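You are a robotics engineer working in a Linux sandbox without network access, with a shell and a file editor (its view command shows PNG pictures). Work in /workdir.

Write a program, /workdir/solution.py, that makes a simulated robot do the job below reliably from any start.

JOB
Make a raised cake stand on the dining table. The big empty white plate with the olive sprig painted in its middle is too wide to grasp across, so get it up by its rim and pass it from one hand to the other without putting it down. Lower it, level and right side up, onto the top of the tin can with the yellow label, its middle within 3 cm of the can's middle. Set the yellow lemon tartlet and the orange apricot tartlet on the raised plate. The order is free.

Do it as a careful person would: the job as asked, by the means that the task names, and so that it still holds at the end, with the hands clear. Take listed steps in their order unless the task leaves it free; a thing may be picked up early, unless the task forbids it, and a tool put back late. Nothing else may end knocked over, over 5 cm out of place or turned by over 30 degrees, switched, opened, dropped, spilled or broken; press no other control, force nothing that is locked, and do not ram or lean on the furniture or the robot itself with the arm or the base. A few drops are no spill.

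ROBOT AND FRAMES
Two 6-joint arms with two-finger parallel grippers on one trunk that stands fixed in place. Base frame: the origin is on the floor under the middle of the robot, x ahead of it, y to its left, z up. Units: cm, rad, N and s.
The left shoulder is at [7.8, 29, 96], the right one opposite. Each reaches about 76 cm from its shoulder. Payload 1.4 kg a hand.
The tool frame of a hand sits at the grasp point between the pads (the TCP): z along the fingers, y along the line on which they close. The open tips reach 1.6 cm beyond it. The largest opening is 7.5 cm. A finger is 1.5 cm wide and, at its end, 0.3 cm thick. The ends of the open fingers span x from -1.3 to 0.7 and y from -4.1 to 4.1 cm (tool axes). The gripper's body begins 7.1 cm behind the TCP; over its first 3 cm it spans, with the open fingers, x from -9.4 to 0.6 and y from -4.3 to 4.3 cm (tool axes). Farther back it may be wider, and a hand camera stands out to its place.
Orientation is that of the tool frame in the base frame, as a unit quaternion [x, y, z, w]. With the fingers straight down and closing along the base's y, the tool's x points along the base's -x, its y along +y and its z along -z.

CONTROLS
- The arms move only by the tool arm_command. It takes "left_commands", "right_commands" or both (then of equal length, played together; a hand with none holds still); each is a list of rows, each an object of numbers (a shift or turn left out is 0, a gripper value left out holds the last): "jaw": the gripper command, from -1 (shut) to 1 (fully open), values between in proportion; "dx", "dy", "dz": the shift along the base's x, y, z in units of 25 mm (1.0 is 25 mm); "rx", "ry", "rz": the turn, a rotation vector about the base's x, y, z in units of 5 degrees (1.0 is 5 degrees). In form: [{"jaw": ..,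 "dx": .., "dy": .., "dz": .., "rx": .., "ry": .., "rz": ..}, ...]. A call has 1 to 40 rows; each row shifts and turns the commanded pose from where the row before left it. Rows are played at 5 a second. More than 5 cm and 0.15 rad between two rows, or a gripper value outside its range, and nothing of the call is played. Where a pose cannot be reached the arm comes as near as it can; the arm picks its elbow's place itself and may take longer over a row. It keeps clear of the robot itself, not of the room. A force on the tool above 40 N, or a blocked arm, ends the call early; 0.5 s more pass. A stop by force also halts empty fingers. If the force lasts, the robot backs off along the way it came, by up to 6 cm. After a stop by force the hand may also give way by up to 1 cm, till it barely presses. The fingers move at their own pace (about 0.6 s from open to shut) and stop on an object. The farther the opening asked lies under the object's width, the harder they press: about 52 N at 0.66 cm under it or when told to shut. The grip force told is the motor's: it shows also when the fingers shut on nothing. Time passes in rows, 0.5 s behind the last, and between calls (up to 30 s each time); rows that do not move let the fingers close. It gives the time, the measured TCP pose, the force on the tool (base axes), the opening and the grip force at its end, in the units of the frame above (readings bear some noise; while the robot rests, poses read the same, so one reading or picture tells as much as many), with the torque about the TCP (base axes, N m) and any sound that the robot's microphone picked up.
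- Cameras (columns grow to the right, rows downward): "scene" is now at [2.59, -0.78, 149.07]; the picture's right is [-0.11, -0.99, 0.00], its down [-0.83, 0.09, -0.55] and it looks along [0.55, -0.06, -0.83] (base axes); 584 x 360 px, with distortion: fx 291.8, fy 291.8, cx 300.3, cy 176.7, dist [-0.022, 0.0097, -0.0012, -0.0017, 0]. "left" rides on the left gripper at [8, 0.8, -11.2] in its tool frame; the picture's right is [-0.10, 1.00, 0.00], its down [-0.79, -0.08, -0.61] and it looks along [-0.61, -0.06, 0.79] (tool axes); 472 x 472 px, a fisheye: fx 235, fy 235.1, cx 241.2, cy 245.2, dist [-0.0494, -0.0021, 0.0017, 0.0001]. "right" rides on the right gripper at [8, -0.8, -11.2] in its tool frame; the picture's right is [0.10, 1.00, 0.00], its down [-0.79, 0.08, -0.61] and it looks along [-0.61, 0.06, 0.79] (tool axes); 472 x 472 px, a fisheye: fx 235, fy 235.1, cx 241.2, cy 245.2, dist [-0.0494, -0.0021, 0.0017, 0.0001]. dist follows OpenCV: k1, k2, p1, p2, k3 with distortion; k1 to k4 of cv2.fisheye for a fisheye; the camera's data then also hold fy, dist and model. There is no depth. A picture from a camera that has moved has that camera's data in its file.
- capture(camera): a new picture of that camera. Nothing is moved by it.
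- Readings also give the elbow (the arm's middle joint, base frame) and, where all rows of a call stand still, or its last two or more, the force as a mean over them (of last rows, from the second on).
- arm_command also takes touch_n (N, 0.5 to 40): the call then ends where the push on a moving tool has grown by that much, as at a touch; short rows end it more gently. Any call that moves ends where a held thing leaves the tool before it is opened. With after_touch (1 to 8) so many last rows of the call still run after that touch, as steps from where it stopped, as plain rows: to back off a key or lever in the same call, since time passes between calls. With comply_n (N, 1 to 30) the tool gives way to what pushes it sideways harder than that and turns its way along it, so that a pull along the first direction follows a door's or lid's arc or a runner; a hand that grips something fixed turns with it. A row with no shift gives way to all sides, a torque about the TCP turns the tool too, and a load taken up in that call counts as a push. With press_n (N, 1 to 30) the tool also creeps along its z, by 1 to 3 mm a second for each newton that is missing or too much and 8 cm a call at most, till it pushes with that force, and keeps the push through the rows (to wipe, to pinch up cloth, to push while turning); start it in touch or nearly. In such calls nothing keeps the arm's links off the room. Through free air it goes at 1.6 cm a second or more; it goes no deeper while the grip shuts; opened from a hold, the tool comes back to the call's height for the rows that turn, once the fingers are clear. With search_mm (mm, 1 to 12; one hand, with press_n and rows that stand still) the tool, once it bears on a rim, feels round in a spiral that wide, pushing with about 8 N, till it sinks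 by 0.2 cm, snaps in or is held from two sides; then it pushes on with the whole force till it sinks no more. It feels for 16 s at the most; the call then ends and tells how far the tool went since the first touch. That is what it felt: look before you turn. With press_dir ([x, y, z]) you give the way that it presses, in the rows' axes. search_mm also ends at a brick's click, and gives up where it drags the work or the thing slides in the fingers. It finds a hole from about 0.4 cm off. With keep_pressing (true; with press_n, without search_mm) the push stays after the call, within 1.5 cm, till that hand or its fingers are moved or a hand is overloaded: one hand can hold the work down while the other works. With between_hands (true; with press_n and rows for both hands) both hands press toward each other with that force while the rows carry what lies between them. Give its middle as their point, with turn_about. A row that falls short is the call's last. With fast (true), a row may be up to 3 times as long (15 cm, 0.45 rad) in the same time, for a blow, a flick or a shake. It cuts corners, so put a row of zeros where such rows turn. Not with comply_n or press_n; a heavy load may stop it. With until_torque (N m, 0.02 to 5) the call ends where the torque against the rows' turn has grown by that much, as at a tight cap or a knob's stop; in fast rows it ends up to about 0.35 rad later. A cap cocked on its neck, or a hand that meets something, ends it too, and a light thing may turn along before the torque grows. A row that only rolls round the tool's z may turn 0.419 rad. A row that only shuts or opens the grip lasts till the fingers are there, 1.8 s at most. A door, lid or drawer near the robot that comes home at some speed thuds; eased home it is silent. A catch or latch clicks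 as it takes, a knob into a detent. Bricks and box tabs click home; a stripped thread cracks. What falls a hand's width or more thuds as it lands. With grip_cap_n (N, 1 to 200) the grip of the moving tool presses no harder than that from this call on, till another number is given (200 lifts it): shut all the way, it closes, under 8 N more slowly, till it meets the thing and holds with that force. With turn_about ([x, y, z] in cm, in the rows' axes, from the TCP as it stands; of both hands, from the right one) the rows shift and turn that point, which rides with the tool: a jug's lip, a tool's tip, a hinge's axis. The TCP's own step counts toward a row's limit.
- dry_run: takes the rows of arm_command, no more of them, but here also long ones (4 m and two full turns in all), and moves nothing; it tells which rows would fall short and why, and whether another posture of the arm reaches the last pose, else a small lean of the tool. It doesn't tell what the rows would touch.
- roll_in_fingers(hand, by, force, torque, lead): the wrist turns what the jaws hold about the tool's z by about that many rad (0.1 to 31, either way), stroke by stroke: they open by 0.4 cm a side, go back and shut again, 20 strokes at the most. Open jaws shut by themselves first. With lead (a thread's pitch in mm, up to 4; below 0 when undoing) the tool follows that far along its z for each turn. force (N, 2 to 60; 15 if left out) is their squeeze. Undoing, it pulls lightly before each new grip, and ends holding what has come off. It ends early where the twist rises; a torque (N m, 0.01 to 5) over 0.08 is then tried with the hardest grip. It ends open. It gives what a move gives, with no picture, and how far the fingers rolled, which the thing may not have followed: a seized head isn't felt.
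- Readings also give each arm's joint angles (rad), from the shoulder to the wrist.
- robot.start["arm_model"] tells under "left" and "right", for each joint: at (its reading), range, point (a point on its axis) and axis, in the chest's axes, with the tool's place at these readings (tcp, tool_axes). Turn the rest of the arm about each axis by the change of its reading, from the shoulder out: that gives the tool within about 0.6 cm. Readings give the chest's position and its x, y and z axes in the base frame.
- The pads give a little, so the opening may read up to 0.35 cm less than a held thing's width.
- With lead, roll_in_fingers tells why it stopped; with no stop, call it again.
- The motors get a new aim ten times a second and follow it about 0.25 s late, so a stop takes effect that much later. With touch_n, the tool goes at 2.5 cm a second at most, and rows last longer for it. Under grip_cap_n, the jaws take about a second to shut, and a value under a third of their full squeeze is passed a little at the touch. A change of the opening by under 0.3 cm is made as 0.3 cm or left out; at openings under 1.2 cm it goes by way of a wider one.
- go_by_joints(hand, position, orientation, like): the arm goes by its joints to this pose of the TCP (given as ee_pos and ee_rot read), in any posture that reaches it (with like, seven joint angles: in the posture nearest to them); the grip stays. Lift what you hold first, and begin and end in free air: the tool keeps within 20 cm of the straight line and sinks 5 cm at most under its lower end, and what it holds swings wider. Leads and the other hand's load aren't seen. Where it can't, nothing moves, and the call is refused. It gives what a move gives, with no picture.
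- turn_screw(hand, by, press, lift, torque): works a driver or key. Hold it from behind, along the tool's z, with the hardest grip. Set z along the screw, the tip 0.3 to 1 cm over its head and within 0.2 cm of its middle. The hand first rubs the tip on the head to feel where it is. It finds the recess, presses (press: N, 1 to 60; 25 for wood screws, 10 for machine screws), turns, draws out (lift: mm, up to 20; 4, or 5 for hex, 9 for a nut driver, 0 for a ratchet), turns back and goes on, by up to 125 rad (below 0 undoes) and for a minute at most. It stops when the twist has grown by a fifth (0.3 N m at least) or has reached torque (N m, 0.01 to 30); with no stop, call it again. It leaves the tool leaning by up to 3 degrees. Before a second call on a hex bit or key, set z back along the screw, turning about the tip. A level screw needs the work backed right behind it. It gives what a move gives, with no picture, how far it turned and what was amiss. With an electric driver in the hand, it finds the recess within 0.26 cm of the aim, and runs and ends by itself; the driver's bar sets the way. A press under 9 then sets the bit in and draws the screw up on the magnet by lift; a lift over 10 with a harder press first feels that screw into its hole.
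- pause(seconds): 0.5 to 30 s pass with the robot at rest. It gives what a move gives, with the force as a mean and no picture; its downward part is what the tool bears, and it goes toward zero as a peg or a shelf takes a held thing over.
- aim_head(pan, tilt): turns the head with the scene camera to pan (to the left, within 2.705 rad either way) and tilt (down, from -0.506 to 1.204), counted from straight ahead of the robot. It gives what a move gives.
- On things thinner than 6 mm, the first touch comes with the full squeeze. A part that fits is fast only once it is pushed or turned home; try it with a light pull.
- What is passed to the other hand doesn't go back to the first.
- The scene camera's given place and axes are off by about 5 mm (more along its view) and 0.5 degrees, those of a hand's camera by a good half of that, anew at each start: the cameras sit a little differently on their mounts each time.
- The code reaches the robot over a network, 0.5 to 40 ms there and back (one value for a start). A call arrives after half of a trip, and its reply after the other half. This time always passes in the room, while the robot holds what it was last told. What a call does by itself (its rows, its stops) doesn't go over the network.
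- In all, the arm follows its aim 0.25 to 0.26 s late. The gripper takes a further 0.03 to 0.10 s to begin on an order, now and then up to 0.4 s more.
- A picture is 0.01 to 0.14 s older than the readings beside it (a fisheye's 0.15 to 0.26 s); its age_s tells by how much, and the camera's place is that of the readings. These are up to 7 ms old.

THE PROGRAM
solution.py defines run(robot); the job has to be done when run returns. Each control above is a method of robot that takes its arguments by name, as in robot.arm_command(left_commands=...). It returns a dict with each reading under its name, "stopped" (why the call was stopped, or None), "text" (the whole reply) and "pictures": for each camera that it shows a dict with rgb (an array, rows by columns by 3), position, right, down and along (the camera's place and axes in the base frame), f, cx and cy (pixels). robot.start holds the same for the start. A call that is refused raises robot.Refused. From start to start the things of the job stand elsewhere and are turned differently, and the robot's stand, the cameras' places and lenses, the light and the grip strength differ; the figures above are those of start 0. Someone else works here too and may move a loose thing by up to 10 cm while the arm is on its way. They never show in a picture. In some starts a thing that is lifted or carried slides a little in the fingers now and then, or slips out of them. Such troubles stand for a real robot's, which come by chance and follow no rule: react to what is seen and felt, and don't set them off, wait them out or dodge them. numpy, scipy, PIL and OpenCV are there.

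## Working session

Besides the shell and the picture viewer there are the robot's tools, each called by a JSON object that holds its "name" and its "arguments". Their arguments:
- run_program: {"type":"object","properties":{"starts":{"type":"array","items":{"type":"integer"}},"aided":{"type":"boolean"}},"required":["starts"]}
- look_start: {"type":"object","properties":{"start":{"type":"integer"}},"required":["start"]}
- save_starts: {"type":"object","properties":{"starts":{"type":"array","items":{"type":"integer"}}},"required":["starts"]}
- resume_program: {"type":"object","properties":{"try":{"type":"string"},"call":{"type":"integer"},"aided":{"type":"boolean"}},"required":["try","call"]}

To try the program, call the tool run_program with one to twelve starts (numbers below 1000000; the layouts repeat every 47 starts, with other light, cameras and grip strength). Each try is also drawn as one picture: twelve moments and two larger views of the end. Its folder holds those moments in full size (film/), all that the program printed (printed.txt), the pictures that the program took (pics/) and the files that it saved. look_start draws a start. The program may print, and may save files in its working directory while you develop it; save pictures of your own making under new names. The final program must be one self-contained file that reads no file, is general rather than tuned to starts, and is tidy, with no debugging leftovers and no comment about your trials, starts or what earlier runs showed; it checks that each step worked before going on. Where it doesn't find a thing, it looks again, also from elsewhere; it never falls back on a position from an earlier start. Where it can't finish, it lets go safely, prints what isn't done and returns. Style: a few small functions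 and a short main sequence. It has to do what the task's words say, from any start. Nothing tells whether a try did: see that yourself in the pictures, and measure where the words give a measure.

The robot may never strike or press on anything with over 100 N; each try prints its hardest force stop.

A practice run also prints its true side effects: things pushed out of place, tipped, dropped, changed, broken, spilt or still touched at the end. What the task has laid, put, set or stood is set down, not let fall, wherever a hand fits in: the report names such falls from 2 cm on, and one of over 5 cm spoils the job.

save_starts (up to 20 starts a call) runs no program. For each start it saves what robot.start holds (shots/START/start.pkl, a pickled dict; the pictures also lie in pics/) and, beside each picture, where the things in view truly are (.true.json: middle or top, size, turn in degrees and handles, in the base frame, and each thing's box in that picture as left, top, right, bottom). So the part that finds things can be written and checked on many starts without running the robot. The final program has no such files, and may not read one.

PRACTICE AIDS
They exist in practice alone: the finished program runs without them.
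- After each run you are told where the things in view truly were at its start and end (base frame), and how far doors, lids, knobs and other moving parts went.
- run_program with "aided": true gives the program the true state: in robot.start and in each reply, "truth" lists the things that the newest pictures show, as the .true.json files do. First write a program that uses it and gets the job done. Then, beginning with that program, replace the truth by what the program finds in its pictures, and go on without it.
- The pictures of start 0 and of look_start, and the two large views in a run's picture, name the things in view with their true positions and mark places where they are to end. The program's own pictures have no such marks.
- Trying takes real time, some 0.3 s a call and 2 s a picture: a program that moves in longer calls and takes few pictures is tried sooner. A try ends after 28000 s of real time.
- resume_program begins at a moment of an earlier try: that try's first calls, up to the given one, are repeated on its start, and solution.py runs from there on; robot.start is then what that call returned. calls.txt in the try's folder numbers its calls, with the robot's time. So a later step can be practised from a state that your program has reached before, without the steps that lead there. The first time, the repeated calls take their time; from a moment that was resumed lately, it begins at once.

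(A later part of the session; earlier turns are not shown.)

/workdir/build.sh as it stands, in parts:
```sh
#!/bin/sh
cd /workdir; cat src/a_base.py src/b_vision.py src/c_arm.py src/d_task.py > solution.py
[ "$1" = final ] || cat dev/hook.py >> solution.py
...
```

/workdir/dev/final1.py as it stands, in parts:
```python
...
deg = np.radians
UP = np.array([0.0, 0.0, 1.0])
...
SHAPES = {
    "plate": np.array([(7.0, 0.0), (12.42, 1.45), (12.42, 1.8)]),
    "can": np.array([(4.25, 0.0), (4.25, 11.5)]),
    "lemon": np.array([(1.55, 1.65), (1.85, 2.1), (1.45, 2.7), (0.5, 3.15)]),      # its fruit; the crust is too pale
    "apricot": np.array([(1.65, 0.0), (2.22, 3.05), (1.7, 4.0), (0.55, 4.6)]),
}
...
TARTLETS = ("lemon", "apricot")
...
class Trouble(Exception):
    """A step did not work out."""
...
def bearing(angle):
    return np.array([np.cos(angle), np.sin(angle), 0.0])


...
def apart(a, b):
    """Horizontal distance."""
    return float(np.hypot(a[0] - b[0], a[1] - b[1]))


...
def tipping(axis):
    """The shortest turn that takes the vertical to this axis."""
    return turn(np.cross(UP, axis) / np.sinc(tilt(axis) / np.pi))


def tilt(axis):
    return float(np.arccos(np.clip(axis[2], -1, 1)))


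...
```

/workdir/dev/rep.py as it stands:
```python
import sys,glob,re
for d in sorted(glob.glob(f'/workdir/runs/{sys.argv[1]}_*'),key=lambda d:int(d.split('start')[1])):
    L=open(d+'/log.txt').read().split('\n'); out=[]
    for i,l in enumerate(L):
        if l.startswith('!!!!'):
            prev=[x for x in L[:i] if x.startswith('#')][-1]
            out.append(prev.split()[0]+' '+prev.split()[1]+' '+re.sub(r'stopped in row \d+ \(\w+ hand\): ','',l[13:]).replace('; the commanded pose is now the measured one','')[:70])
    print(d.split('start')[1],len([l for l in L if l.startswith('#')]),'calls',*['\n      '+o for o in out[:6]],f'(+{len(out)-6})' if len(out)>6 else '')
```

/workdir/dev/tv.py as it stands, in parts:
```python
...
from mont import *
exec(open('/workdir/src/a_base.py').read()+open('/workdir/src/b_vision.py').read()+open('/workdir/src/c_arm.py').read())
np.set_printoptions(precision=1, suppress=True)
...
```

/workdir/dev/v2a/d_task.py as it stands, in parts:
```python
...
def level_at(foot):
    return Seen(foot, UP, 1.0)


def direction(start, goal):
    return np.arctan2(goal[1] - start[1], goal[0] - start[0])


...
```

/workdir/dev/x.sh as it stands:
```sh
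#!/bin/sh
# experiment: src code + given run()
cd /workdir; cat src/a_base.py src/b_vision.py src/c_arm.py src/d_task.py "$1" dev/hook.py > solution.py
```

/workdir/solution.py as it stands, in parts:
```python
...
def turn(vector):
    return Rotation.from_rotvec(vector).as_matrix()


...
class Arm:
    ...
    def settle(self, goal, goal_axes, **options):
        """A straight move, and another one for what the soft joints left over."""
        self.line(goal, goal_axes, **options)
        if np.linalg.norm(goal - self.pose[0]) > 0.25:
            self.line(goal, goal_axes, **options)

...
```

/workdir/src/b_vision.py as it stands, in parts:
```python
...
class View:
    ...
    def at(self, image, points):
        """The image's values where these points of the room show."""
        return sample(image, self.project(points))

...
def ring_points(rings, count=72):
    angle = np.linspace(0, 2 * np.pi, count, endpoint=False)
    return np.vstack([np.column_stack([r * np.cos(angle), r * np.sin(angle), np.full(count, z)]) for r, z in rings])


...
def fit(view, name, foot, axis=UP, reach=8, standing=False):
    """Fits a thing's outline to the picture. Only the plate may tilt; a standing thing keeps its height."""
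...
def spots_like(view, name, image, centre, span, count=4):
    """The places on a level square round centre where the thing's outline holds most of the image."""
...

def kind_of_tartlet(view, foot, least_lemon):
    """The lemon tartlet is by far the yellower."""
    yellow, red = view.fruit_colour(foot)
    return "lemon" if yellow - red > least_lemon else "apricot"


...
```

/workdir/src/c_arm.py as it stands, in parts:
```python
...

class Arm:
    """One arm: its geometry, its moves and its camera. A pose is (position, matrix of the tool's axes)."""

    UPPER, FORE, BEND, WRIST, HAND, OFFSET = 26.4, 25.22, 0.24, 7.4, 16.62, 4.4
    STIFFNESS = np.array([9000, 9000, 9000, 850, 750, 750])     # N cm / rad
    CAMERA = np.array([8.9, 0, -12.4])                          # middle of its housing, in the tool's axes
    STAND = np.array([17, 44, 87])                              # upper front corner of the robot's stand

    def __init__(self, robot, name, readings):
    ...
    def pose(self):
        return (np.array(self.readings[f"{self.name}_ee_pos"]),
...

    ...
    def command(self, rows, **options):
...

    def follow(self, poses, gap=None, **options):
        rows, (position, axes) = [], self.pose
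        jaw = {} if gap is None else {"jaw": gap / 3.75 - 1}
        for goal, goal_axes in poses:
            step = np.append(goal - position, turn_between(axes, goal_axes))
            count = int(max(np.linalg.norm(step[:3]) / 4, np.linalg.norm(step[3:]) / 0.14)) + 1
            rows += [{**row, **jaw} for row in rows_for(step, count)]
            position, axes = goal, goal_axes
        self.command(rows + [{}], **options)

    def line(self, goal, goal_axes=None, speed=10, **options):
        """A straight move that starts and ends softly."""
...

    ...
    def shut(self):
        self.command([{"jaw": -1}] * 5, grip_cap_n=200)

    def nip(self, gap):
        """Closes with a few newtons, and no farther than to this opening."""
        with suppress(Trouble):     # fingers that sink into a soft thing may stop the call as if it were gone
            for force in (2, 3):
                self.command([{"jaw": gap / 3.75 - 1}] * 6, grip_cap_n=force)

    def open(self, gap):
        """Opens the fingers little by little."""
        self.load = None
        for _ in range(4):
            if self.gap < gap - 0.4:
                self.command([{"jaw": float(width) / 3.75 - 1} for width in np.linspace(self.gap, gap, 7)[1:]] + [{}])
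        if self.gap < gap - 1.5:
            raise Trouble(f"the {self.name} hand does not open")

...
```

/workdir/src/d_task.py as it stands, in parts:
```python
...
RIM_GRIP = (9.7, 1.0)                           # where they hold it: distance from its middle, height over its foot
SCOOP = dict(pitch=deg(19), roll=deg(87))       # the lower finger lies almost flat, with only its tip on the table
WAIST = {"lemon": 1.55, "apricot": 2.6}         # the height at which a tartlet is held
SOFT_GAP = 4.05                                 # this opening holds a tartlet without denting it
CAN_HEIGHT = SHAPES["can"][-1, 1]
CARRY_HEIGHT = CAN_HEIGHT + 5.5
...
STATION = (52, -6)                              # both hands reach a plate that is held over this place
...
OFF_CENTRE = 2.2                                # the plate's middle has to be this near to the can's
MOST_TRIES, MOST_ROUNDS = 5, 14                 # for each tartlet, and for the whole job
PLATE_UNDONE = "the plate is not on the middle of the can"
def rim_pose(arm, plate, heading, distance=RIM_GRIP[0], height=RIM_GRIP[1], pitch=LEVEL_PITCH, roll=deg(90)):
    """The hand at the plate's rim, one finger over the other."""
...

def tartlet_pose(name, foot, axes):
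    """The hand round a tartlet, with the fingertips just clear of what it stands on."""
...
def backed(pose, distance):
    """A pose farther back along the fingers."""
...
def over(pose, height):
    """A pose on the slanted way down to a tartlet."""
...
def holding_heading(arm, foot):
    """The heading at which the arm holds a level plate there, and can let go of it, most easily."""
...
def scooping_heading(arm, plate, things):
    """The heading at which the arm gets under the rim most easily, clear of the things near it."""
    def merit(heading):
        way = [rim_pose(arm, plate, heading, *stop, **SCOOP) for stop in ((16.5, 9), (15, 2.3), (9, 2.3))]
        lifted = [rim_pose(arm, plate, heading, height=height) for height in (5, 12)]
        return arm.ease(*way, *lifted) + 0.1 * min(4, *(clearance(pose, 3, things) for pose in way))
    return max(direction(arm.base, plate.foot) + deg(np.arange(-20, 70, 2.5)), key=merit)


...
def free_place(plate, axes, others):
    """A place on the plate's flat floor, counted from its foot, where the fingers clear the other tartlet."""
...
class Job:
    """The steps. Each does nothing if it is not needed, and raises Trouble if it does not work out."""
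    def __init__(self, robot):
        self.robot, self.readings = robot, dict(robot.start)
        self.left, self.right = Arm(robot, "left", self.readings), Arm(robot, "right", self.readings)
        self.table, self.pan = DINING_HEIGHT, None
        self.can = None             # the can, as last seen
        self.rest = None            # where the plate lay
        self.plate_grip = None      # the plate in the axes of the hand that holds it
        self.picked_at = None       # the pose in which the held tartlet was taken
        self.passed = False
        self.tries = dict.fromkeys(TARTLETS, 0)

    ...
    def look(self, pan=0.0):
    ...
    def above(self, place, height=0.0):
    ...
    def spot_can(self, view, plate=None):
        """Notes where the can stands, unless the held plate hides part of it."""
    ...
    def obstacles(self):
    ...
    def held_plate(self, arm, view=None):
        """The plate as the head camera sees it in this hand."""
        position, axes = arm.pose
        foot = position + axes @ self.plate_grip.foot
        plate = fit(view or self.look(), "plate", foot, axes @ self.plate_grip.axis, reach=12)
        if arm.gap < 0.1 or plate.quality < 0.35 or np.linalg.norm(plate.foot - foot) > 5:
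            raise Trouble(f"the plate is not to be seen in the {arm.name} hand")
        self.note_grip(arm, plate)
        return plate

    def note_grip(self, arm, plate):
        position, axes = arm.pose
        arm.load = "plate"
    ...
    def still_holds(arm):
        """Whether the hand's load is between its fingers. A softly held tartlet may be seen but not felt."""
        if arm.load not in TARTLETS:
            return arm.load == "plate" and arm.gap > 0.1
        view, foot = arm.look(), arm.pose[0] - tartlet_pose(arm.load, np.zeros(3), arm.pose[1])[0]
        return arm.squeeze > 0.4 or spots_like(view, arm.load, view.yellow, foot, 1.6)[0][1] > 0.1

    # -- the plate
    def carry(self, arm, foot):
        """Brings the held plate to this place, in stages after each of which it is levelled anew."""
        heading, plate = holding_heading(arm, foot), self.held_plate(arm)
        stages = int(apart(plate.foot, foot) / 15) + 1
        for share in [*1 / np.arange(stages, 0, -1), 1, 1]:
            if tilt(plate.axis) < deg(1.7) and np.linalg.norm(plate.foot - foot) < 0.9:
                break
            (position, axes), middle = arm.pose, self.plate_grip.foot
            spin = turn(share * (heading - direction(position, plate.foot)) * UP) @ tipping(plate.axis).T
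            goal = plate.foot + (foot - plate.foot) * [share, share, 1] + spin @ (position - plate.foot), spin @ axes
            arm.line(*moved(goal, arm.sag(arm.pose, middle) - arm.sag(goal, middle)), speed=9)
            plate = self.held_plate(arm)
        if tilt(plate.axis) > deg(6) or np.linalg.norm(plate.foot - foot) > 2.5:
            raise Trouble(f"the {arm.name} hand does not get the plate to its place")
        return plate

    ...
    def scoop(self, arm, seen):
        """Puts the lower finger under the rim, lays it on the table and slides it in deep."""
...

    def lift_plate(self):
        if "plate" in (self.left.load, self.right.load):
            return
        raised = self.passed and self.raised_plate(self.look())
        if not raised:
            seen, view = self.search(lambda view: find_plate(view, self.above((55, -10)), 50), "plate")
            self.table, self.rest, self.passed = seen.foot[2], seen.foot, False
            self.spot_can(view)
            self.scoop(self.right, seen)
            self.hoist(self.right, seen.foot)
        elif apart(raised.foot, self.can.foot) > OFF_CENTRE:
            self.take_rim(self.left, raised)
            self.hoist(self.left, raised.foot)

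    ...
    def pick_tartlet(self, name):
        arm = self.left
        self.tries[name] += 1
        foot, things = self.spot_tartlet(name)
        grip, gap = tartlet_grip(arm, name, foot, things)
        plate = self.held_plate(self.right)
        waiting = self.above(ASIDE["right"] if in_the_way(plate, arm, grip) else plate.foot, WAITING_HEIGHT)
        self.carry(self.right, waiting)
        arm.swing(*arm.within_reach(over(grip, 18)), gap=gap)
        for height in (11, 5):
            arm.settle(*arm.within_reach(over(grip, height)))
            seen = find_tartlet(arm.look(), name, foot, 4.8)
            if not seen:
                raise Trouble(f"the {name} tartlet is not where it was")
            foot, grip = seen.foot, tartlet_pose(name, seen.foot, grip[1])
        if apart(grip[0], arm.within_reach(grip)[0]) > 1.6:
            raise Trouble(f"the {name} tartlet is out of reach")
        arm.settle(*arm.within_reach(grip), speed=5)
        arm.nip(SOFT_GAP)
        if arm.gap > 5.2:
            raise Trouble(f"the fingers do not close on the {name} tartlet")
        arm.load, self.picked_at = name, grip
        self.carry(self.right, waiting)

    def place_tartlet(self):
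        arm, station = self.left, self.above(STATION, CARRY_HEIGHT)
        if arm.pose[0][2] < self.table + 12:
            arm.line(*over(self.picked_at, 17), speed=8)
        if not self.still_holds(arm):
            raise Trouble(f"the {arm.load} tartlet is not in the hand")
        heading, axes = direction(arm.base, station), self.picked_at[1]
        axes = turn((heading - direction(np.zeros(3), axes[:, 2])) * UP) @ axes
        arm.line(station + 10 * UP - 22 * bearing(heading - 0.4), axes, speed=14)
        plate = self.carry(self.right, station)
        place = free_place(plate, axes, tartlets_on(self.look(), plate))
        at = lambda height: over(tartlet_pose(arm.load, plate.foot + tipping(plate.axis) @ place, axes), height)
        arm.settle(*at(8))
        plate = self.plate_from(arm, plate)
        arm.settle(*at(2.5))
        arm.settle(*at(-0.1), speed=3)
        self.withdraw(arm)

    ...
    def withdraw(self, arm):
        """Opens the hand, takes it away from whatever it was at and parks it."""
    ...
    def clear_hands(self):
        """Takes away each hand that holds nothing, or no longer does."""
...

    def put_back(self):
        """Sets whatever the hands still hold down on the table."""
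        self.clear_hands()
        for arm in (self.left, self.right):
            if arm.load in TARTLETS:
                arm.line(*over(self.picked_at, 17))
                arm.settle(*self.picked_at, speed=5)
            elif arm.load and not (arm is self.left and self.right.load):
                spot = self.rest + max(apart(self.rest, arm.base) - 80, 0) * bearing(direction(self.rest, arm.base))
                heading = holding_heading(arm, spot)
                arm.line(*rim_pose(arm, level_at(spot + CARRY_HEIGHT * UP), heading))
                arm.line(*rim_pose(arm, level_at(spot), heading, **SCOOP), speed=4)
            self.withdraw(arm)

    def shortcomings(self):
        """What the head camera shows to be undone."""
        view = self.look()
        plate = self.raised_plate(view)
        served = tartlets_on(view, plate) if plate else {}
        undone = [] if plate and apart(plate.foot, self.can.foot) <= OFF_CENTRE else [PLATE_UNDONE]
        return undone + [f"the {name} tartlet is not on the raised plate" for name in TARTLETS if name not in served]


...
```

```bash
cd /workdir && python3 - <<'E'
def sub(p,pairs):
    s=open(p).read()
    for a,b in pairs:
        assert s.count(a)==1,a
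        s=s.replace(a,b)
    open(p,'w').write(s)
sub('src/c_arm.py',[('''        """Closes with a few newtons, and no farther than to this opening."""
        with suppress(Trouble):     # fingers that sink into a soft thing may stop the call as if it were gone
            for force in (2, 3):
                self.command([{"jaw": gap / 3.75 - 1}] * 6, grip_cap_n=force)
''','''        """Closes softly. The fingers then go in steps of 0.3 cm: the third one is to end just under this opening."""
        self.command([jaw_row(gap + 0.8)] * 3, grip_cap_n=200)
        with suppress(Trouble):     # fingers that sink into a soft thing may stop the call as if it were gone
            self.command([jaw_row(gap)] * 6, grip_cap_n=3)
'''),
('''{} if gap is None else {"jaw": gap / 3.75 - 1}''','''{} if gap is None else jaw_row(gap)'''),
('''[{"jaw": -1}] * 5''','''[jaw_row(0)] * 5'''),
('''[{"jaw": float(width) / 3.75 - 1} for''','''[jaw_row(width) for'''),
('''class Arm:''','''def jaw_row(gap):
    return {"jaw": float(gap) / 3.75 - 1}


class Arm:''')])
sub('src/b_vision.py',[('''def kind_of_tartlet(''','''def finger_reaches(view, plate, hand, radius):
    """Whether the dark finger of the hand at this place shows on the plate as far in as this radius."""
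    arc = np.array([radius * bearing(direction(plate.foot, hand) + angle) for angle in np.linspace(-0.45, 0.45, 40)])
    light = view.at(view.light, (arc + 1.4 * UP) @ tipping(plate.axis).T + plate.foot)
    return light.min() < 0.6 * np.percentile(light, 80)


def tartlet_shows(view, middle):
    """Whether all of a small patch round this point is as yellow as a tartlet."""
    patch = view.at(view.yellow, ring_points(product((0.4, 1.0), (-0.8, 0, 0.5)), 12) + middle)
    return np.percentile(patch, 35) > np.median(view.yellow) + 0.12


def kind_of_tartlet(''')])
sub('src/d_task.py',[
('''SOFT_GAP = 4.05                                 # this opening holds a tartlet without denting it
''','''SOFT_GAP = {"lemon": 4.33, "apricot": 4.12}     # the opening that holds it without denting it
'''),
('''SCOOP = dict(''','''SHALLOW = 9.9                                   # fingertips farther than this from its middle are about to lose it
SCOOP = dict('''),
('arm.nip(SOFT_GAP)','arm.nip(SOFT_GAP[name])'),
('if arm.gap > 5.2:','if arm.gap > 4.8:'),
('''MOST_TRIES, MOST_ROUNDS = 5, 14                 # for each tartlet, and for the whole job''','''MOST_TRIES, MOST_ROUNDS = 5, 16                 # for picking up one thing, and for the whole job'''),
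('''        self.passed = False
        self.tries = dict.fromkeys(TARTLETS, 0)''','''        self.slipping = False       # the right hand holds too little of the rim
        self.passed = False         # the plate has gone from hand to hand
        self.tries = dict.fromkeys(SHAPES, 0)'''),
('''        position, axes = arm.pose
        foot = position + axes @ self.plate_grip.foot
        plate = fit(view or self.look(), "plate", foot,''','''        (position, axes), view = arm.pose, view or self.look()
        foot = position + axes @ self.plate_grip.foot
        plate = fit(view, "plate", foot,'''),
('''        self.note_grip(arm, plate)
        return plate
''','''        self.note_grip(arm, plate)
        self.slipping = (arm is self.right and self.tries["plate"] < MOST_TRIES
                         and not finger_reaches(view, plate, position, SHALLOW))
        return plate
'''),
('''        view, foot = arm.look(), arm.pose[0] - tartlet_pose(arm.load, np.zeros(3), arm.pose[1])[0]
        return arm.squeeze > 0.4 or spots_like(view, arm.load, view.yellow, foot, 1.6)[0][1] > 0.1
''','''        return arm.squeeze > 0.4 or tartlet_shows(arm.look(), backed(arm.pose, -0.55)[0])
'''),
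('''            if tilt(plate.axis) < deg(1.7) and np.linalg.norm(plate.foot - foot) < 0.9:''','''            if self.slipping or tilt(plate.axis) < deg(1.7) and np.linalg.norm(plate.foot - foot) < 0.9:'''),
('''            raise Trouble(f"the {arm.name} hand does not get the plate to its place")''','''            raise Trouble("the plate is slipping" if self.slipping else "the plate does not get to its place")'''),
('''    def lift_plate(self):
        if "plate" in''','''    def lay_down(self, arm):
        """Lays the plate on the table where it was, as far as the arm reaches there."""
        spot = self.rest + max(apart(self.rest, arm.base) - 80, 0) * bearing(direction(self.rest, arm.base))
        heading = holding_heading(arm, spot)
        arm.line(*rim_pose(arm, level_at(spot), heading, height=arm.pose[0][2] - spot[2]))
        arm.line(*rim_pose(arm, level_at(spot), heading, **SCOOP), speed=4)
        self.withdraw(arm)

    def lift_plate(self):
        if self.slipping and self.right.load and self.left.load != "plate":
            self.lay_down(self.right)
        if "plate" in'''),
('''            self.spot_can(view)
            self.scoop(''','''            self.spot_can(view)
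            self.tries["plate"] += 1
            self.scoop('''),
('''                spot = self.rest + max(apart(self.rest, arm.base) - 80, 0) * bearing(direction(self.rest, arm.base))
                heading = holding_heading(arm, spot)
                arm.line(*rim_pose(arm, level_at(spot + CARRY_HEIGHT * UP), heading))
                arm.line(*rim_pose(arm, level_at(spot), heading, **SCOOP), speed=4)
''','''                self.lay_down(arm)
'''),
])
E
grep -n -A22 "put_back" runs/047_start110/log.txt | cut -c1-170 | head -40
```

```text
245:#135 put_back:870 t171 r [ 52.4 -34.   95.4] [37 11 90] F[-4  4 -4] g0.4 53N 
246:#136 put_back:871 t177 r [ 51.6 -34.4  79.2] [37 20 87] F[-2  0 -2] g0.4 53N 
247:#137 withdraw:846<put_back:872 t180 r [ 52.1 -34.3  80.4] [38 17 84] F[-1  1 -3] g2.99 2N 
248:#138 withdraw:847<put_back:872 t182 r [ 47.  -38.9  84. ] [39 14 82] F[ 2 -1 -2] g2.95 0N 
249:#139 withdraw:849<put_back:872 t186 r [ 42.  -42.9 104.4] [39 15 83] F[ 1  1 -3] g2.95 0N 
250:#140 withdraw:851<put_back:872 t191 r [ 22.1 -49.  102.8] [-25  80   4] F[ 0  1 -1] g2.95 0N 
```

```bash
cd /workdir && cat > dev/sub.py <<'E'
def sub(p,pairs):
    s=open(p).read()
    for a,b in pairs:
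        assert s.count(a)==1,a
        s=s.replace(a,b)
    open(p,'w').write(s)
def between(p,a,b,new):
    s=open(p).read(); i=s.index(a); j=s.index(b,i); open(p,'w').write(s[:i]+new+s[j:])
E
PYTHONPATH=dev python3 - <<'E'
from sub import *
p='src/d_task.py'
sub(p,[('direction(arm.base, plate.foot) + deg(np.arange(-20, 70, 2.5))','direction(arm.base, plate.foot) - arm.side * deg(np.arange(-20, 70, 2.5))')])
between(p,'    def lay_down(','    def lift_plate','''    def lay_down(self, arm):
        """Lays the plate on the table where it was, as far as the arm reaches there."""
        if self.left.load in TARTLETS:
            self.raise_tartlet()
        spot = self.rest + max(apart(self.rest, arm.base) - 80, 0) * bearing(direction(self.rest, arm.base))
        heading = scooping_heading(arm, level_at(spot), self.obstacles())
        low = rim_pose(arm, level_at(spot), heading, **SCOOP)
        if apart(arm.pose[0], low[0]) > 5:
            arm.line(*rim_pose(arm, level_at(spot + CARRY_HEIGHT * UP), heading), speed=9)
        arm.line(*low, speed=4)
        self.withdraw(arm)

''')
between(p,'    def place_tartlet(','        place = free_place(','''    def raise_tartlet(self):
        """Takes the held tartlet up to beside the station, and gives the hand's axes for serving it."""
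        arm, heading, axes = self.left, direction(self.left.base, STATION), self.picked_at[1]
        if arm.pose[0][2] < self.table + 12:
            arm.line(*over(self.picked_at, 17), speed=8)
        if not self.still_holds(arm):
            raise Trouble(f"the {arm.load} tartlet is not in the hand")
        axes = turn((heading - direction(np.zeros(3), axes[:, 2])) * UP) @ axes
        arm.line(self.above(STATION, CARRY_HEIGHT + 10) - 22 * bearing(heading - 0.4), axes, speed=14)
        return axes

    def place_tartlet(self):
        arm, axes = self.left, self.raise_tartlet()
        plate = self.carry(self.right, self.above(STATION, CARRY_HEIGHT))
''')
between(p,'    def put_back(','    def shortcomings','''    def put_back(self):
        """Sets whatever the hands still hold down on the table."""
        self.clear_hands()
        if self.left.load == self.right.load == "plate":
            self.withdraw(self.left)
        for arm in (self.right, self.left):
            if arm.load == "plate":
                self.lay_down(arm)
            elif arm.load:
                arm.line(*over(self.picked_at, 17))
                arm.settle(*self.picked_at, speed=5)
                self.withdraw(arm)

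''')
E
cat > dev/x7.py <<'E'
_fr=finger_reaches; _state={'n':0}
_pt=Job.place_tartlet
def _place(self):
    if self.left.load=='apricot' and self.tries['plate']==1: _state['force']=True
    try: _pt(self)
    finally: _state['force']=False
Job.place_tartlet=_place
def finger_reaches(*a): return _fr(*a) and not _state.get('force')
E
sh dev/x.sh dev/x7.py; python3 -c "import ast;ast.parse(open('solution.py').read())"
```

```text
(no output)
```

{"name": "run_program", "arguments": {"starts": [1005,1007,1019,1021,78,66], "aided": true}}

```text
start 1005: the program ran to its end; ended at 394 s after 243 calls; force stops 0; side effects: lemon tartlet on the floor; lemon tartlet was dropped, not set down; picture: runs/053_start1005/film.png
truly, at the start (base frame, cm): dinner plate middle [60.5, -32.7, 77.4], turned 30.0 degrees; can of fruit middle [66.2, 2.0, 82.2], turned -41.0 degrees; lemon tartlet middle [52.2, 5.3, 78.1], turned -54.0 degrees; apricot tartlet middle [72.1, 21.1, 78.8], turned -107.0 degrees
truly, at the end (base frame, cm): dinner plate middle [66.0, 2.1, 88.9], turned 37.0 degrees; can of fruit middle [66.2, 2.0, 82.2], turned -41.0 degrees; lemon tartlet middle [40.4, 13.9, 1.6], turned -58.0 degrees; apricot tartlet middle [67.0, 6.4, 91.2], turned -129.0 degrees
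Not done: the lemon tartlet is not on the raised plate

start 1007: the program ran to its end; ended at 273 s after 169 calls; force stops 0; side effects: none; picture: runs/053_start1007/film.png
truly, at the start (base frame, cm): dinner plate middle [54.5, -25.8, 77.4], turned 119.0 degrees; can of fruit middle [54.5, 0.8, 82.2], turned -144.0 degrees; lemon tartlet middle [60.3, 22.1, 78.1], turned 114.0 degrees; apricot tartlet middle [73.9, 15.8, 78.8], turned 140.0 degrees
truly, at the end (base frame, cm): dinner plate middle [54.3, 0.8, 88.9], turned 141.0 degrees; can of fruit middle [54.5, 0.8, 82.2], turned -144.0 degrees; lemon tartlet middle [55.4, 5.0, 90.5], turned 86.0 degrees; apricot tartlet middle [49.6, 0.2, 91.2], turned 118.0 degrees
Done.

start 1019: the program ran to its end; ended at 266 s after 169 calls; force stops 0; side effects: none; picture: runs/053_start1019/film.png
truly, at the start (base frame, cm): dinner plate middle [49.2, -30.6, 77.4], turned -58.0 degrees; can of fruit middle [71.5, 6.3, 82.2], turned 103.0 degrees; lemon tartlet middle [60.0, 13.1, 78.1], turned 137.0 degrees; apricot tartlet middle [54.8, 29.7, 78.8], turned 83.0 degrees
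truly, at the end (base frame, cm): dinner plate middle [71.6, 6.4, 88.9], turned -24.0 degrees; can of fruit middle [71.5, 6.3, 82.2], turned 103.0 degrees; lemon tartlet middle [73.2, 10.0, 90.5], turned 131.0 degrees; apricot tartlet middle [67.6, 4.2, 91.2], turned 59.0 degrees
Done.

start 1021: the program ran to its end; ended at 298 s after 196 calls; force stops 0; side effects: none; picture: runs/053_start1021/film.png
truly, at the start (base frame, cm): dinner plate middle [53.8, -29.2, 77.4], turned 13.0 degrees; can of fruit middle [72.0, 2.5, 82.2], turned 67.0 degrees; lemon tartlet middle [47.9, 19.3, 78.1], turned -125.0 degrees; apricot tartlet middle [55.9, 18.0, 78.8], turned 179.0 degrees
truly, at the end (base frame, cm): dinner plate middle [71.6, 2.6, 88.9], turned 41.0 degrees; can of fruit middle [72.0, 2.5, 82.2], turned 67.0 degrees; lemon tartlet middle [72.2, 7.2, 90.5], turned -93.0 degrees; apricot tartlet middle [67.9, 1.2, 91.2], turned 172.0 degrees
Done.

start 78: the program ran to its end; ended at 307 s after 199 calls; force stops 0; side effects: lemon tartlet tipped; lemon tartlet was dropped, not set down; lemon tartlet was let fall 8 cm into its place; picture: runs/053_start78/film.png
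truly, at the start (base frame, cm): dinner plate middle [33.9, 0.8, 77.4], turned -148.0 degrees; can of fruit middle [55.9, -15.4, 82.2], turned -95.0 degrees; lemon tartlet middle [60.0, 25.8, 78.1], turned 156.0 degrees; apricot tartlet middle [58.8, 4.3, 78.8], turned 147.0 degrees
truly, at the end (base frame, cm): dinner plate middle [55.5, -15.1, 88.9], turned 174.0 degrees; can of fruit middle [55.9, -15.4, 82.2], turned -95.0 degrees; lemon tartlet middle [58.9, -8.7, 90.6], turned -46.0 degrees; apricot tartlet middle [51.1, -15.6, 91.2], turned 121.0 degrees
Done.

start 66: the program ran to its end; ended at 356 s after 220 calls; force stops 0; side effects: none; picture: runs/053_start66/film.png
truly, at the start (base frame, cm): dinner plate middle [32.1, -1.4, 77.4], turned 59.0 degrees; can of fruit middle [63.0, 1.6, 82.2], turned 33.0 degrees; lemon tartlet middle [54.3, 13.4, 78.1], turned -143.0 degrees; apricot tartlet middle [73.1, 9.1, 78.8], turned -130.0 degrees
truly, at the end (base frame, cm): dinner plate middle [63.0, 1.9, 88.9], turned 43.0 degrees; can of fruit middle [63.0, 1.6, 82.2], turned 32.0 degrees; lemon tartlet middle [62.1, 6.1, 90.5], turned -147.0 degrees; apricot tartlet middle [60.9, -2.3, 91.2], turned -134.0 degrees
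Done.
```

```bash
cd /workdir; python3 dev/rep.py 053; grep -n -E "^#[0-9]+ (pick_tartlet|raise_tartlet|place_tartlet|clear_hands|withdraw|still).* (l \[|left)|TROUBLE" runs/053_start1005/log.txt | cut -c1-210 | head -40
```

```text
66 214 calls 
      #44 pick_tartlet:843<serve:878 the left arm the held thing left the tool 
      #90 pick_tartlet:843<serve:878 the left arm the held thing left the tool 
      #98 carry:659<place_tartlet:862 the plate is slipping 
      #119 carry:659<hoist:720 the plate is slipping 
78 195 calls 
      #56 place_tartlet:865<_place:949 the left arm the held thing left the tool 
      #84 pick_tartlet:843<serve:878 the left arm the held thing left the tool 
      #88 carry:659<place_tartlet:862 the plate is slipping 
1005 233 calls 
      #22 carry:667<hoist:720 the right arm the held thing left the tool 
      #65 raise_tartlet:857<place_tartlet:861 the left arm the held thing left the tool 
      #84 spot_tartlet:820<pick_tartlet:828 the lemon tartlet is not to be seen 
      #97 spot_tartlet:820<pick_tartlet:828 the lemon tartlet is not to be seen 
      #110 spot_tartlet:820<pick_tartlet:828 the lemon tartlet is not to be seen 
      #123 spot_tartlet:820<pick_tartlet:828 the lemon tartlet is not to be seen (+3)
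1007 166 calls 
      #81 pick_tartlet:843<serve:878 the left arm the held thing left the tool 
      #89 carry:659<place_tartlet:862 the plate is slipping 
1019 166 calls 
      #41 pick_tartlet:843<serve:878 the left arm the held thing left the tool 
      #80 pick_tartlet:843<serve:878 the left arm the held thing left the tool 
      #85 carry:659<place_tartlet:862 the plate is slipping 
1021 192 calls 
      #41 pick_tartlet:836<serve:878 the lemon tartlet is not where it was 
      #59 pick_tartlet:843<serve:878 the left arm the held thing left the tool 
      #102 pick_tartlet:843<serve:878 the left arm the held thing left the tool 
      #103 carry:659<pick_tartlet:847 the plate is slipping 
1:#2 withdraw:893<clear_hands:902 t3 l [ 30.4  13.9 102.7] [-124   90 -124] F[-5  1 -4] g7.5 0N 
2:#3 withdraw:895<clear_hands:902 t9 l [ 22.1  49.1 102.4] [30 80  0] F[ 0 -1 -1] g7.5 0N 
54:!!!! TROUBLE the right arm stopped in row 14 (right hand): the held thing left the tool; the commanded pose is now the measured one
127:#54 pick_tartlet:833<serve:878 t91 l [47.2  8.2 97.3] [-28  43   0] F[-2  2  2] g7.5 0N 
128:#55 pick_tartlet:835<serve:878 t92 l [49.2  7.3 90.1] [-28  44   0] F[0 0 2] g7.5 0N 
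129:#56 pick_tartlet:836<serve:878 PIC21 left [din [ 57.2 -33.8  97.4] 1]
132:#57 pick_tartlet:835<serve:878 t94 l [50.8  6.3 82.7] [-28  45   0] F[-4  2  1] g7.5 0N 
133:#58 pick_tartlet:835<serve:878 t96 l [51.2  6.  83.2] [-27  44   0] F[-4  2  0] g7.5 0N 
134:#59 pick_tartlet:836<serve:878 PIC22 left
137:#60 pick_tartlet:842<serve:878 t98 l [52.2  4.9 78.5] [-28  44   0] F[-4  2  2] g7.5 0N 
138:#61 pick_tartlet:843<serve:878 t99 l [52.4  4.8 78.5] [-28  44   0] F[-2  2  1] g5.1 0N 
139:#62 pick_tartlet:843<serve:878 t101 l [52.4  4.8 78.5] [-28  44   0] F[-1  2  2] g4.44 3N 
142:#64 raise_tartlet:853<place_tartlet:861 t105 l [47.4  7.3 94. ] [-28  45   0] F[ 1  0 -3] g4.44 2N 
143:#65 raise_tartlet:857<place_tartlet:861 t107 l [ 42.6  11.8 102.2] [-36  44   0] F[0 0 0] g4.35 0N stopped in row 6 (left hand): the held thing left the tool; the commanded pose is now the measured one NOTE
144:!!!! TROUBLE the left arm stopped in row 6 (left hand): the held thing left the tool; the commanded pose is now the measured one
145:#67 clear_hands:901 PIC24 left [din [ 56.8 -34.2  93.6] 6]
146:#68 withdraw:888<clear_hands:902 t111 l [ 42.6  11.8 102.2] [-36  44  -1] F[0 0 0] g5.76 0N 
147:#69 withdraw:893<clear_hands:902 t112 l [ 42.2  12.  103.3] [-36  45  -1] F[ 1 -1 -3] g5.76 0N 
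148:#70 withdraw:895<clear_hands:902 t118 l [ 21.8  49.  102.7] [31 79  2] F[ 0 -1  0] g5.76 0N 
179:!!!! TROUBLE the lemon tartlet is not to be seen
180:#86 withdraw:893<clear_hands:902 t141 l [ 43.8  29.8 103.7] [10 50  0] F[ 1  0 -2] g7.5 0N 
181:#87 withdraw:895<clear_hands:902 t146 l [ 22.   49.  102.4] [32 80  2] F[ 0 -1 -2] g7.5 0N 
206:!!!! TROUBLE the lemon tartlet is not to be seen
207:#99 withdraw:893<clear_hands:902 t165 l [ 43.9  29.7 103.5] [10 50  1] F[ 1  0 -2] g7.5 0N 
208:#100 withdraw:895<clear_hands:902 t170 l [ 22.   49.  102.6] [32 79  1] F[ 0 -1 -2] g7.5 0N 
233:!!!! TROUBLE the lemon tartlet is not to be seen
234:#112 withdraw:893<clear_hands:902 t189 l [ 43.9  29.7 103.4] [10 50  0] F[ 0  0 -3] g7.5 0N 
235:#113 withdraw:895<clear_hands:902 t194 l [ 22.   49.  102.7] [30 80  0] F[-2 -4 -3] g7.5 0N 
260:!!!! TROUBLE the lemon tartlet is not to be seen
261:#125 withdraw:893<clear_hands:902 t213 l [ 43.8  29.9 103.6] [10 51  0] F[ 1  1 -2] g7.5 0N 
262:#126 withdraw:895<clear_hands:902 t217 l [ 21.9  48.9 102.7] [31 79  1] F[1 0 1] g7.5 0N 
279:#134 pick_tartlet:833<serve:878 t227 l [22.8 13.  97.9] [-97  44  -1] F[3 1 1] g7.5 0N 
280:#135 pick_tartlet:835<serve:878 t229 l [22.5 10.8 91.2] [-96  44   1] F[0 2 2] g7.5 0N 
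281:#136 pick_tartlet:835<serve:878 t230 l [22.5 10.8 91. ] [-97  44   0] F[0 0 2] g7.5 0N 
282:#137 pick_tartlet:836<serve:878 PIC61 left
285:!!!! TROUBLE the apricot tartlet is not where it was
286:#139 withdraw:893<clear_hands:902 t234 l [ 22.7  15.  103.4] [-97  45  -1] F[-4 -1 -2] g7.5 0N 
287:#140 withdraw:895<clear_hands:902 t241 l [ 22.1  48.8 102.1] [29 79  0] F[-3 -2 -2] g7.5 0N 
301:#146 pick_tartlet:833<serve:878 t249 l [23.  13.1 98. ] [-97  44   0] F[2 1 1] g7.5 0N 
302:#147 pick_tartlet:835<serve:878 t250 l [22.3 10.7 91.3] [-97  44   1] F[1 2 1] g7.5 0N 
```

```bash
cd /workdir && grep -n -E "^#[0-9]+ (pick_tartlet|raise_tartlet|place_tartlet|clear_hands|withdraw|still).* (l \[|left)|TROUBLE" runs/053_start78/log.txt | cut -c1-210 | head -24
```

```text
1:#2 withdraw:893<clear_hands:902 t3 l [ 30.1  14.7 102.7] [-135   90 -135] F[-2  1 -2] g7.49 0N 
2:#3 withdraw:895<clear_hands:902 t9 l [ 22.5  49.2 102.3] [29 80  0] F[1 1 0] g7.49 0N 
75:#34 pick_tartlet:833<serve:878 t56 l [53.2 25.2 97.5] [-6 44  0] F[-2  0  0] g7.49 0N 
76:#35 pick_tartlet:835<serve:878 t58 l [56.2 25.  90.2] [-6 44  0] F[-2  0  2] g7.49 0N 
77:#36 pick_tartlet:835<serve:878 t59 l [56.  25.1 90. ] [-6 44  0] F[0 0 2] g7.49 0N 
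78:#37 pick_tartlet:836<serve:878 PIC14 left
81:#38 pick_tartlet:835<serve:878 t61 l [59.1 25.5 83.4] [-5 45  0] F[0 0 0] g7.49 0N 
82:#39 pick_tartlet:835<serve:878 t62 l [59.6 25.5 83.7] [-5 44  0] F[-5  0  1] g7.49 0N 
83:#40 pick_tartlet:836<serve:878 PIC15 left
86:#41 pick_tartlet:842<serve:878 t64 l [60.3 25.9 79.7] [-5 44  0] F[0 0 3] g7.49 0N 
87:#42 pick_tartlet:842<serve:878 t66 l [59.7 25.8 79. ] [-6 44  0] F[ 1 -1  2] g7.49 0N 
88:#43 pick_tartlet:843<serve:878 t67 l [59.7 25.8 79. ] [-6 44  0] F[1 0 1] g5.11 0N 
89:#44 pick_tartlet:843<serve:878 t69 l [59.7 25.8 79. ] [-6 44  0] F[1 0 2] g4.44 2N 
92:#46 raise_tartlet:853<place_tartlet:861 t72 l [54.2 26.2 94.5] [-6 46  0] F[ 0  0 -2] g4.44 2N 
93:#47 raise_tartlet:857<place_tartlet:861 t76 l [ 41.5  13.4 104.6] [-38  44  -1] F[ 1  0 -3] g4.44 2N 
107:#56 place_tartlet:865<_place:949 t85 l [ 51.1   0.3 106.1] [-38  42   1] F[ 1 -1  0] g4.3 0N stopped in row 9 (left hand): the held thing left the tool; the commanded pose is now the measured one
108:!!!! TROUBLE the left arm stopped in row 9 (left hand): the held thing left the tool; the commanded pose is now the measured one
109:#58 clear_hands:901 PIC22 left [din [51.6 -6.1 89.5] 7] [lem [51.7  0.1 90.2] 7]
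110:#59 withdraw:888<clear_hands:902 t89 l [ 51.1   0.3 106.1] [-38  42   1] F[ 0  0 -1] g5.88 0N 
111:#60 withdraw:893<clear_hands:902 t90 l [ 51.1   0.3 106.1] [-38  42   1] F[ 1 -1  0] g5.88 0N 
112:#61 withdraw:895<clear_hands:902 t96 l [ 22.1  49.  101.9] [31 80  1] F[2 2 1] g5.88 0N 
147:#75 pick_tartlet:833<serve:878 t111 l [52.9  6.7 98.4] [-27  44  -1] F[-4  2 -2] g7.46 0N 
148:#76 pick_tartlet:835<serve:878 t113 l [56.   5.3 91.8] [-26  43   0] F[0 0 2] g7.46 0N 
149:#77 pick_tartlet:835<serve:878 t114 l [55.5  5.6 90.9] [-26  44   0] F[0 0 0] g7.46 0N 
```

```bash
cd /workdir && for d in runs/053_*; do echo $d $(grep -E "^#[0-9]+ (pick_tartlet:843|raise_tartlet:853|place_tartlet:86[78])" $d/log.txt | grep -oE "g[0-9]\.[0-9]+ [0-9]+N( stop)?" | tr '\n' ';'); done; for d in runs/044_* runs/046_* runs/047_*; do echo $d $(grep -E "^#[0-9]+ (pick_tartlet|place_tartlet)" $d/log.txt | grep -oE "g[34]\.[0-9]+ [0-9]+N( stop)?" | uniq | tr '\n' ';'); done; cat runs/042*/printed.txt | cut -c1-400; grep -A28 "^def run" runs/042_start60/solution.py | sed -n 25,60p
```

```text
runs/053_start1005 g5.1 0N;g4.44 3N;g4.44 2N;g4.89 0N;g4.14 0N stop;g4.14 1N;g4.14 1N;g4.14 0N;g4.14 0N;
runs/053_start1007 g5.09 1N;g4.44 2N;g4.44 2N;g4.44 2N;g4.44 2N;g4.44 2N;g4.44 2N;g4.9 0N;g3.96 2N stop;g3.96 2N;g3.96 2N;g3.96 2N;g3.96 2N;
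runs/053_start1019 g5.1 0N;g4.32 6N stop;g4.32 5N;g4.32 6N;g4.32 5N;g4.32 5N;g4.32 5N;g4.9 0N;g3.41 7N stop;g4.11 0N;g4.11 1N;g4.11 0N;g4.11 0N;
runs/053_start1021 g5.09 0N;g4.2 10N stop;g4.18 10N;g4.18 10N;g4.18 10N;g4.18 10N;g4.18 10N;g4.9 0N;g4.1 0N stop;g4.1 0N;g4.1 0N;g4.1 1N;g4.1 0N;
runs/053_start66 g5.09 0N;g4.34 6N stop;g4.34 7N;g4.34 7N;g4.34 6N;g4.34 7N;g4.34 7N;g4.9 0N;g3.96 2N stop;g3.96 2N;g3.96 2N;g3.96 2N;g3.96 3N;
runs/053_start78 g5.11 0N;g4.44 2N;g4.44 2N;g4.87 0N;g3.46 7N stop;g4.09 1N;g4.09 1N;g4.09 0N;
runs/044_start103 g4.37 6N;g4.37 5N;g4.37 6N;g4.37 5N;g4.37 6N;g4.37 5N;g4.03 2N stop;g4.03 2N;g4.03 1N;g4.03 2N;
runs/044_start108 g4.33 7N;g4.34 6N;g4.0 0N stop;g4.02 0N;g4.02 1N;
runs/044_start110 g4.54 2N;g4.1 0N stop;g4.1 0N;g4.36 6N;g4.36 7N;g4.36 5N;g4.32 5N;g4.32 4N;g4.32 5N;g4.07 1N stop;g4.07 2N;g4.07 1N;g4.07 2N;g4.07 1N;g4.07 2N;
runs/044_start115 g4.52 2N;g4.52 1N;g4.52 2N;g4.52 1N;g4.24 1N;g4.24 2N;g4.24 1N;
runs/044_start56 g4.32 5N;g4.32 6N;g4.32 4N;g4.32 5N;g4.32 4N;g4.32 5N;g4.32 4N;g4.03 1N stop;g4.03 1N;g4.03 0N;g4.03 1N;g4.0 0N;g4.03 1N;
runs/044_start60 g4.29 5N;g4.24 6N;g4.24 1N;g3.9 3N stop;g3.9 3N;g3.9 4N;g3.9 3N;
runs/044_start96 g4.32 6N;g4.08 2N stop;g4.08 2N;g4.08 3N;g4.08 2N;
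runs/044_start99 g4.54 2N;g4.54 1N;g4.54 2N;g4.54 1N;g4.54 2N;g4.07 2N stop;g4.1 3N;g4.1 1N;g4.07 2N;g4.07 1N;g4.07 2N;
runs/046_start110 g4.36 6N;g4.03 1N stop;g4.03 2N;g4.03 1N;
runs/046_start111 g4.28 5N;g4.28 6N;g4.28 5N;g4.28 6N;g4.28 5N;g4.03 2N stop;g4.03 3N;g4.03 2N;
runs/046_start119 g4.24 3N;g4.24 2N;g4.24 3N;g4.24 2N;g4.24 3N;g4.24 1N;g3.9 4N stop;g3.9 4N;g3.9 3N;g3.9 4N;
runs/046_start60 g4.34 7N;g4.37 6N;g4.32 4N;g4.29 3N;g4.29 4N;g4.29 3N;g4.11 1N stop;g4.03 2N stop;g4.03 3N;g4.03 2N;g4.03 3N;g4.03 2N;g4.03 3N;g4.03 2N;
runs/047_start110 g4.36 6N;g4.36 7N;g4.36 6N;g3.89 3N stop;g3.89 3N;g3.89 2N;g3.89 3N;
runs/047_start111 g4.28 5N;g4.28 4N;g4.28 5N;g4.28 4N;g4.28 5N;g4.28 4N;g4.28 5N;g4.03 2N stop;g4.03 2N;
runs/047_start119 g4.24 3N;g4.24 2N;g4.24 3N;g4.24 2N;g4.24 3N;g4.24 2N;g4.24 3N;
5.0 4.05 3.98/1.7STOP 3.98/1.9 3.98/2.1 80.51 -0.6
7.5 4.05 4.0/1.9STOP 4.0/1.8 4.0/2.5 80.52 -1.0
5.0 4.05 3.9/3.3STOP 3.9/2.6 3.9/2.8 80.54 -1.5
7.5 4.05 3.9/2.6STOP 3.9/2.7 3.9/2.8 80.55 -2.2
5.0 4.05 4.03/1.0STOP 4.03/2.2 4.03/1.9 80.57 -3.2
7.5 4.05 3.95/2.8STOP 3.95/2.5 3.95/2.4 80.59 -4.3
5.0 4.05 3.93/2.5STOP 3.93/2.4 3.93/2.6 80.6 -5.0
7.5 4.05 3.9/1.9STOP 3.9/3.4 3.9/2.7 80.62 -5.9
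5.0 3.95 3.72/4.1STOP 3.9/3.0 3.9/2.8 80.61 -6.7
7.5 3.95 3.77/3.9STOP 3.98/1.4 3.98/0.7 80.69 -7.5
5.0 3.95 3.82/1.8STOP 3.8/1.5 3.8/1.3 80.7 -8.4
7.5 3.95 3.8/1.7STOP 3.8/1.7 3.8/1.3 80.7 -9.2
5.0 3.95 3.82/1.2STOP 3.8/1.6 3.8/1.8 80.7 -9.7
7.5 3.95 3.82/1.4STOP 3.82/1.2 3.82/1.5 80.7 -10.2
5.0 3.95 3.93/1.6STOP 3.93/1.0 3.93/1.0 80.71 -10.8
7.5 3.95 3.82/1.7STOP 3.82/1.8 3.82/1.8 80.72 -11.0
    job=Job(robot); arm=job.left; z=job.right.pose[0][2]
    def go(aim,n=1,**k):
        r=robot.arm_command(left_commands=[{"jaw": aim/3.75-1}]*n+[{}],**k); job.readings.update(r)
        s=f"{r['left_finger_gap']}/{r['left_grip_force']}"+('STOP' if r['stopped'] else '')
        if r['stopped']: job.right.command(rows_for(-job.right.sag(job.right.pose,np.array([0,0,9.7])),4))
        return s
    for i,aim in enumerate(AIMS):
        pre=(5.0,7.5)[i%2]
        go(pre,grip_cap_n=200); print(pre,aim,go(aim),go(aim,3),go(aim,3),arm.pose[0][2],round(job.right.pose[0][2]-z,1))


# ======== dev hook
import sys as _sys, pickle as _pickle, traceback as _tb
np.set_printoptions(precision=1, suppress=True, linewidth=200)
_LOG=open('log.txt','w'); _SHOTS=[]; _T={}
def _log(*a): print(*a,file=_LOG,flush=True)
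def _who():
    f=_sys._getframe(2); out=[]
    while f:
        if type(f.f_locals.get('self')).__name__=='Job' and f.f_code.co_name not in('look','<lambda>','held_plate'): out.append(f'{f.f_code.co_name}:{f.f_lineno}')
        f=f.f_back
    return '<'.join(out[:2])
def _hpr(R):
    z=R[:,2]; h=np.arctan2(z[1],z[0]); p=-np.arcsin(z[2]); F=grip_frame(h,p)
    return np.degrees([h,p,np.arctan2(R[:,0]@F[:,1],R[:,0]@F[:,0])]).round().astype(int)
class _Spy:
    def __init__(s,r): s._r=r; s.start=r.start; s.Refused=r.Refused; s.n=0; s.last=r.start
    def __getattr__(s,name):
--
def run(robot):
    try: _run(_Spy(robot))
    except Trouble as e: print('uncaught',e)
    finally: _pickle.dump(_SHOTS,open('shots.pkl','wb'))

def print(*a,_p=print,**k):
    if k or not str(a[0]).startswith('Trying'): _p(*a,**k)
```

```bash
cd /workdir && sed -n 1,75p runs/053_start1005/log.txt | grep -v "^      fit plate.*q0.[0-4]" | uniq | cut -c1-200
```

```text
#2 withdraw:893<clear_hands:902 t3 l [ 30.4  13.9 102.7] [-124   90 -124] F[-5  1 -4] g7.5 0N 
#3 withdraw:895<clear_hands:902 t9 l [ 22.1  49.1 102.4] [30 80  0] F[ 0 -1 -1] g7.5 0N 
#4 withdraw:895<clear_hands:902 t11 r [ 22.  -49.1 102. ] [-32  80  -2] F[ 2 -1  1] g7.5 0N 
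#6 search:590<lift_plate:741 PIC0 scene [din [ 60.5 -32.7  76.5] 0] [can [66.2  2.  76.5] 0] [lem [52.2  5.3 76.5] 0] [apr [72.1 21.1 76.5] 0]
      fit plate [ 60.6 -32.6  76.9] ax[ 0.7 -0.5] q1.00
      fit can [66.4  2.  76.9] ax[0. 0.] q0.79
#7 scoop:684<lift_plate:745 t17 r [ 47.2 -42.3  86.4] [34 19 87] F[-1  0  2] g3.03 0N 
#8 scoop:686<lift_plate:745 PIC1 right
      fit plate [ 60.9 -33.1  76. ] ax[0.8 1.3] q0.92
#9 scoop:687<lift_plate:745 t20 r [ 47.9 -41.5  81.4] [35 20 87] F[-4  3  3] g3.03 0N 
#10 scoop:687<lift_plate:745 t21 r [ 48.4 -42.   81.3] [35 21 86] F[-3  0  1] g3.03 0N 
#11 scoop:686<lift_plate:745 PIC2 right
      fit plate [ 61.  -32.9  76. ] ax[0.9 1.4] q0.93
#12 scoop:687<lift_plate:745 t23 r [ 48.8 -41.3  79.4] [35 21 86] F[-3  1  1] g3.03 0N 
#13 scoop:688<lift_plate:745 PIC3 right
      fit plate [ 60.9 -33.   76.1] ax[0.9 1.2] q0.95
#14 scoop:689<lift_plate:745 t26 r [ 52.4 -38.9  78.9] [35 21 87] F[-4  1  2] g3.06 0N 
#15 scoop:690<lift_plate:745 t28 r [ 52.7 -38.8  78.5] [35 20 86] F[-4  1  4] g3.03 0N 
#16 scoop:692<lift_plate:745 PIC4 right
      fit plate [ 61.2 -32.7  76.2] ax[0.7 1.4] q0.79
      fit plate [ 61.2 -32.7  76.2] ax[0.8 1.4] q0.80
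      fit plate [ 61.  -32.9  76. ] ax[1.6 2. ] q0.59
#17 scoop:695<lift_plate:745 t30 r [ 53.8 -38.3  78.5] [34 20 86] F[-4 -1  4] g3.03 0N 
#18 scoop:692<lift_plate:745 PIC5 right
      fit plate [ 61.  -32.7  76.3] ax[0.9 1.3] q0.82
      fit plate [ 61.  -32.7  76.2] ax[0.9 1.3] q0.83
      fit plate [ 61.  -32.7  76.3] ax[0.9 1.3] q0.82
      fit plate [ 61.  -32.7  76.3] ax[0.9 1.3] q0.81
#19 pinch:674<scoop:698 t33 r [ 54.  -38.2  78.7] [34 19 85] F[-3 -1  3] g0.33 56N 
#20 hoist:718<lift_plate:746 t36 r [ 52.7 -38.4  82.3] [34 15 88] F[ 3 -1 -8] g0.33 55N 
#21 carry:659<hoist:720 PIC6 scene [din [ 60.2 -31.9  80.7] 3]
      fit plate [ 60.4 -31.7  81.1] ax[ 3.7 -0.4] q0.94
#22 carry:667<hoist:720 t40 r [ 52.3 -37.7  98.5] [21  7 78] F[ 1 -1 -1] g0.0 38N stopped in row 14 (right hand): the held thing left the tool; the commanded pose is now the measured one
!!!! TROUBLE the right arm stopped in row 14 (right hand): the held thing left the tool; the commanded pose is now the measured one
#24 withdraw:890<clear_hands:902 t44 r [ 52.3 -37.7  98.5] [21  7 79] F[1 0 0] g5.01 0N 
#25 withdraw:891<clear_hands:902 t46 r [ 45.2 -40.5  99.4] [21  7 79] F[ 3 -1 -2] g5.01 0N 
#26 withdraw:893<clear_hands:902 t48 r [ 43.6 -40.9 103.5] [21  7 79] F[ 0  2 -3] g5.01 0N 
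#27 withdraw:895<clear_hands:902 t54 r [ 22.1 -49.  102.4] [-25  80   3] F[-1  2 -1] g5.01 0N 
#28 search:590<lift_plate:741 PIC7 scene [din [ 57.5 -33.7  76.5] 0]
      fit plate [ 57.6 -33.6  76.9] ax[ 0.8 -0.4] q1.00
      fit can [66.4  2.  76.9] ax[0. 0.] q0.79
#29 scoop:684<lift_plate:745 t58 r [ 44.  -43.3  86.6] [33 20 87] F[1 0 2] g3.0 0N 
#30 scoop:686<lift_plate:745 PIC8 right
      fit plate [ 57.9 -34.1  76. ] ax[0.9 1.2] q0.92
#31 scoop:687<lift_plate:745 t61 r [ 44.8 -42.3  81.5] [34 20 87] F[-2  2  2] g3.0 0N 
#32 scoop:687<lift_plate:745 t62 r [ 45.2 -42.5  81.3] [33 20 87] F[-1  0  1] g3.0 0N 
#33 scoop:686<lift_plate:745 PIC9 right
      fit plate [ 57.9 -34.   76. ] ax[0.9 1.3] q0.93
```

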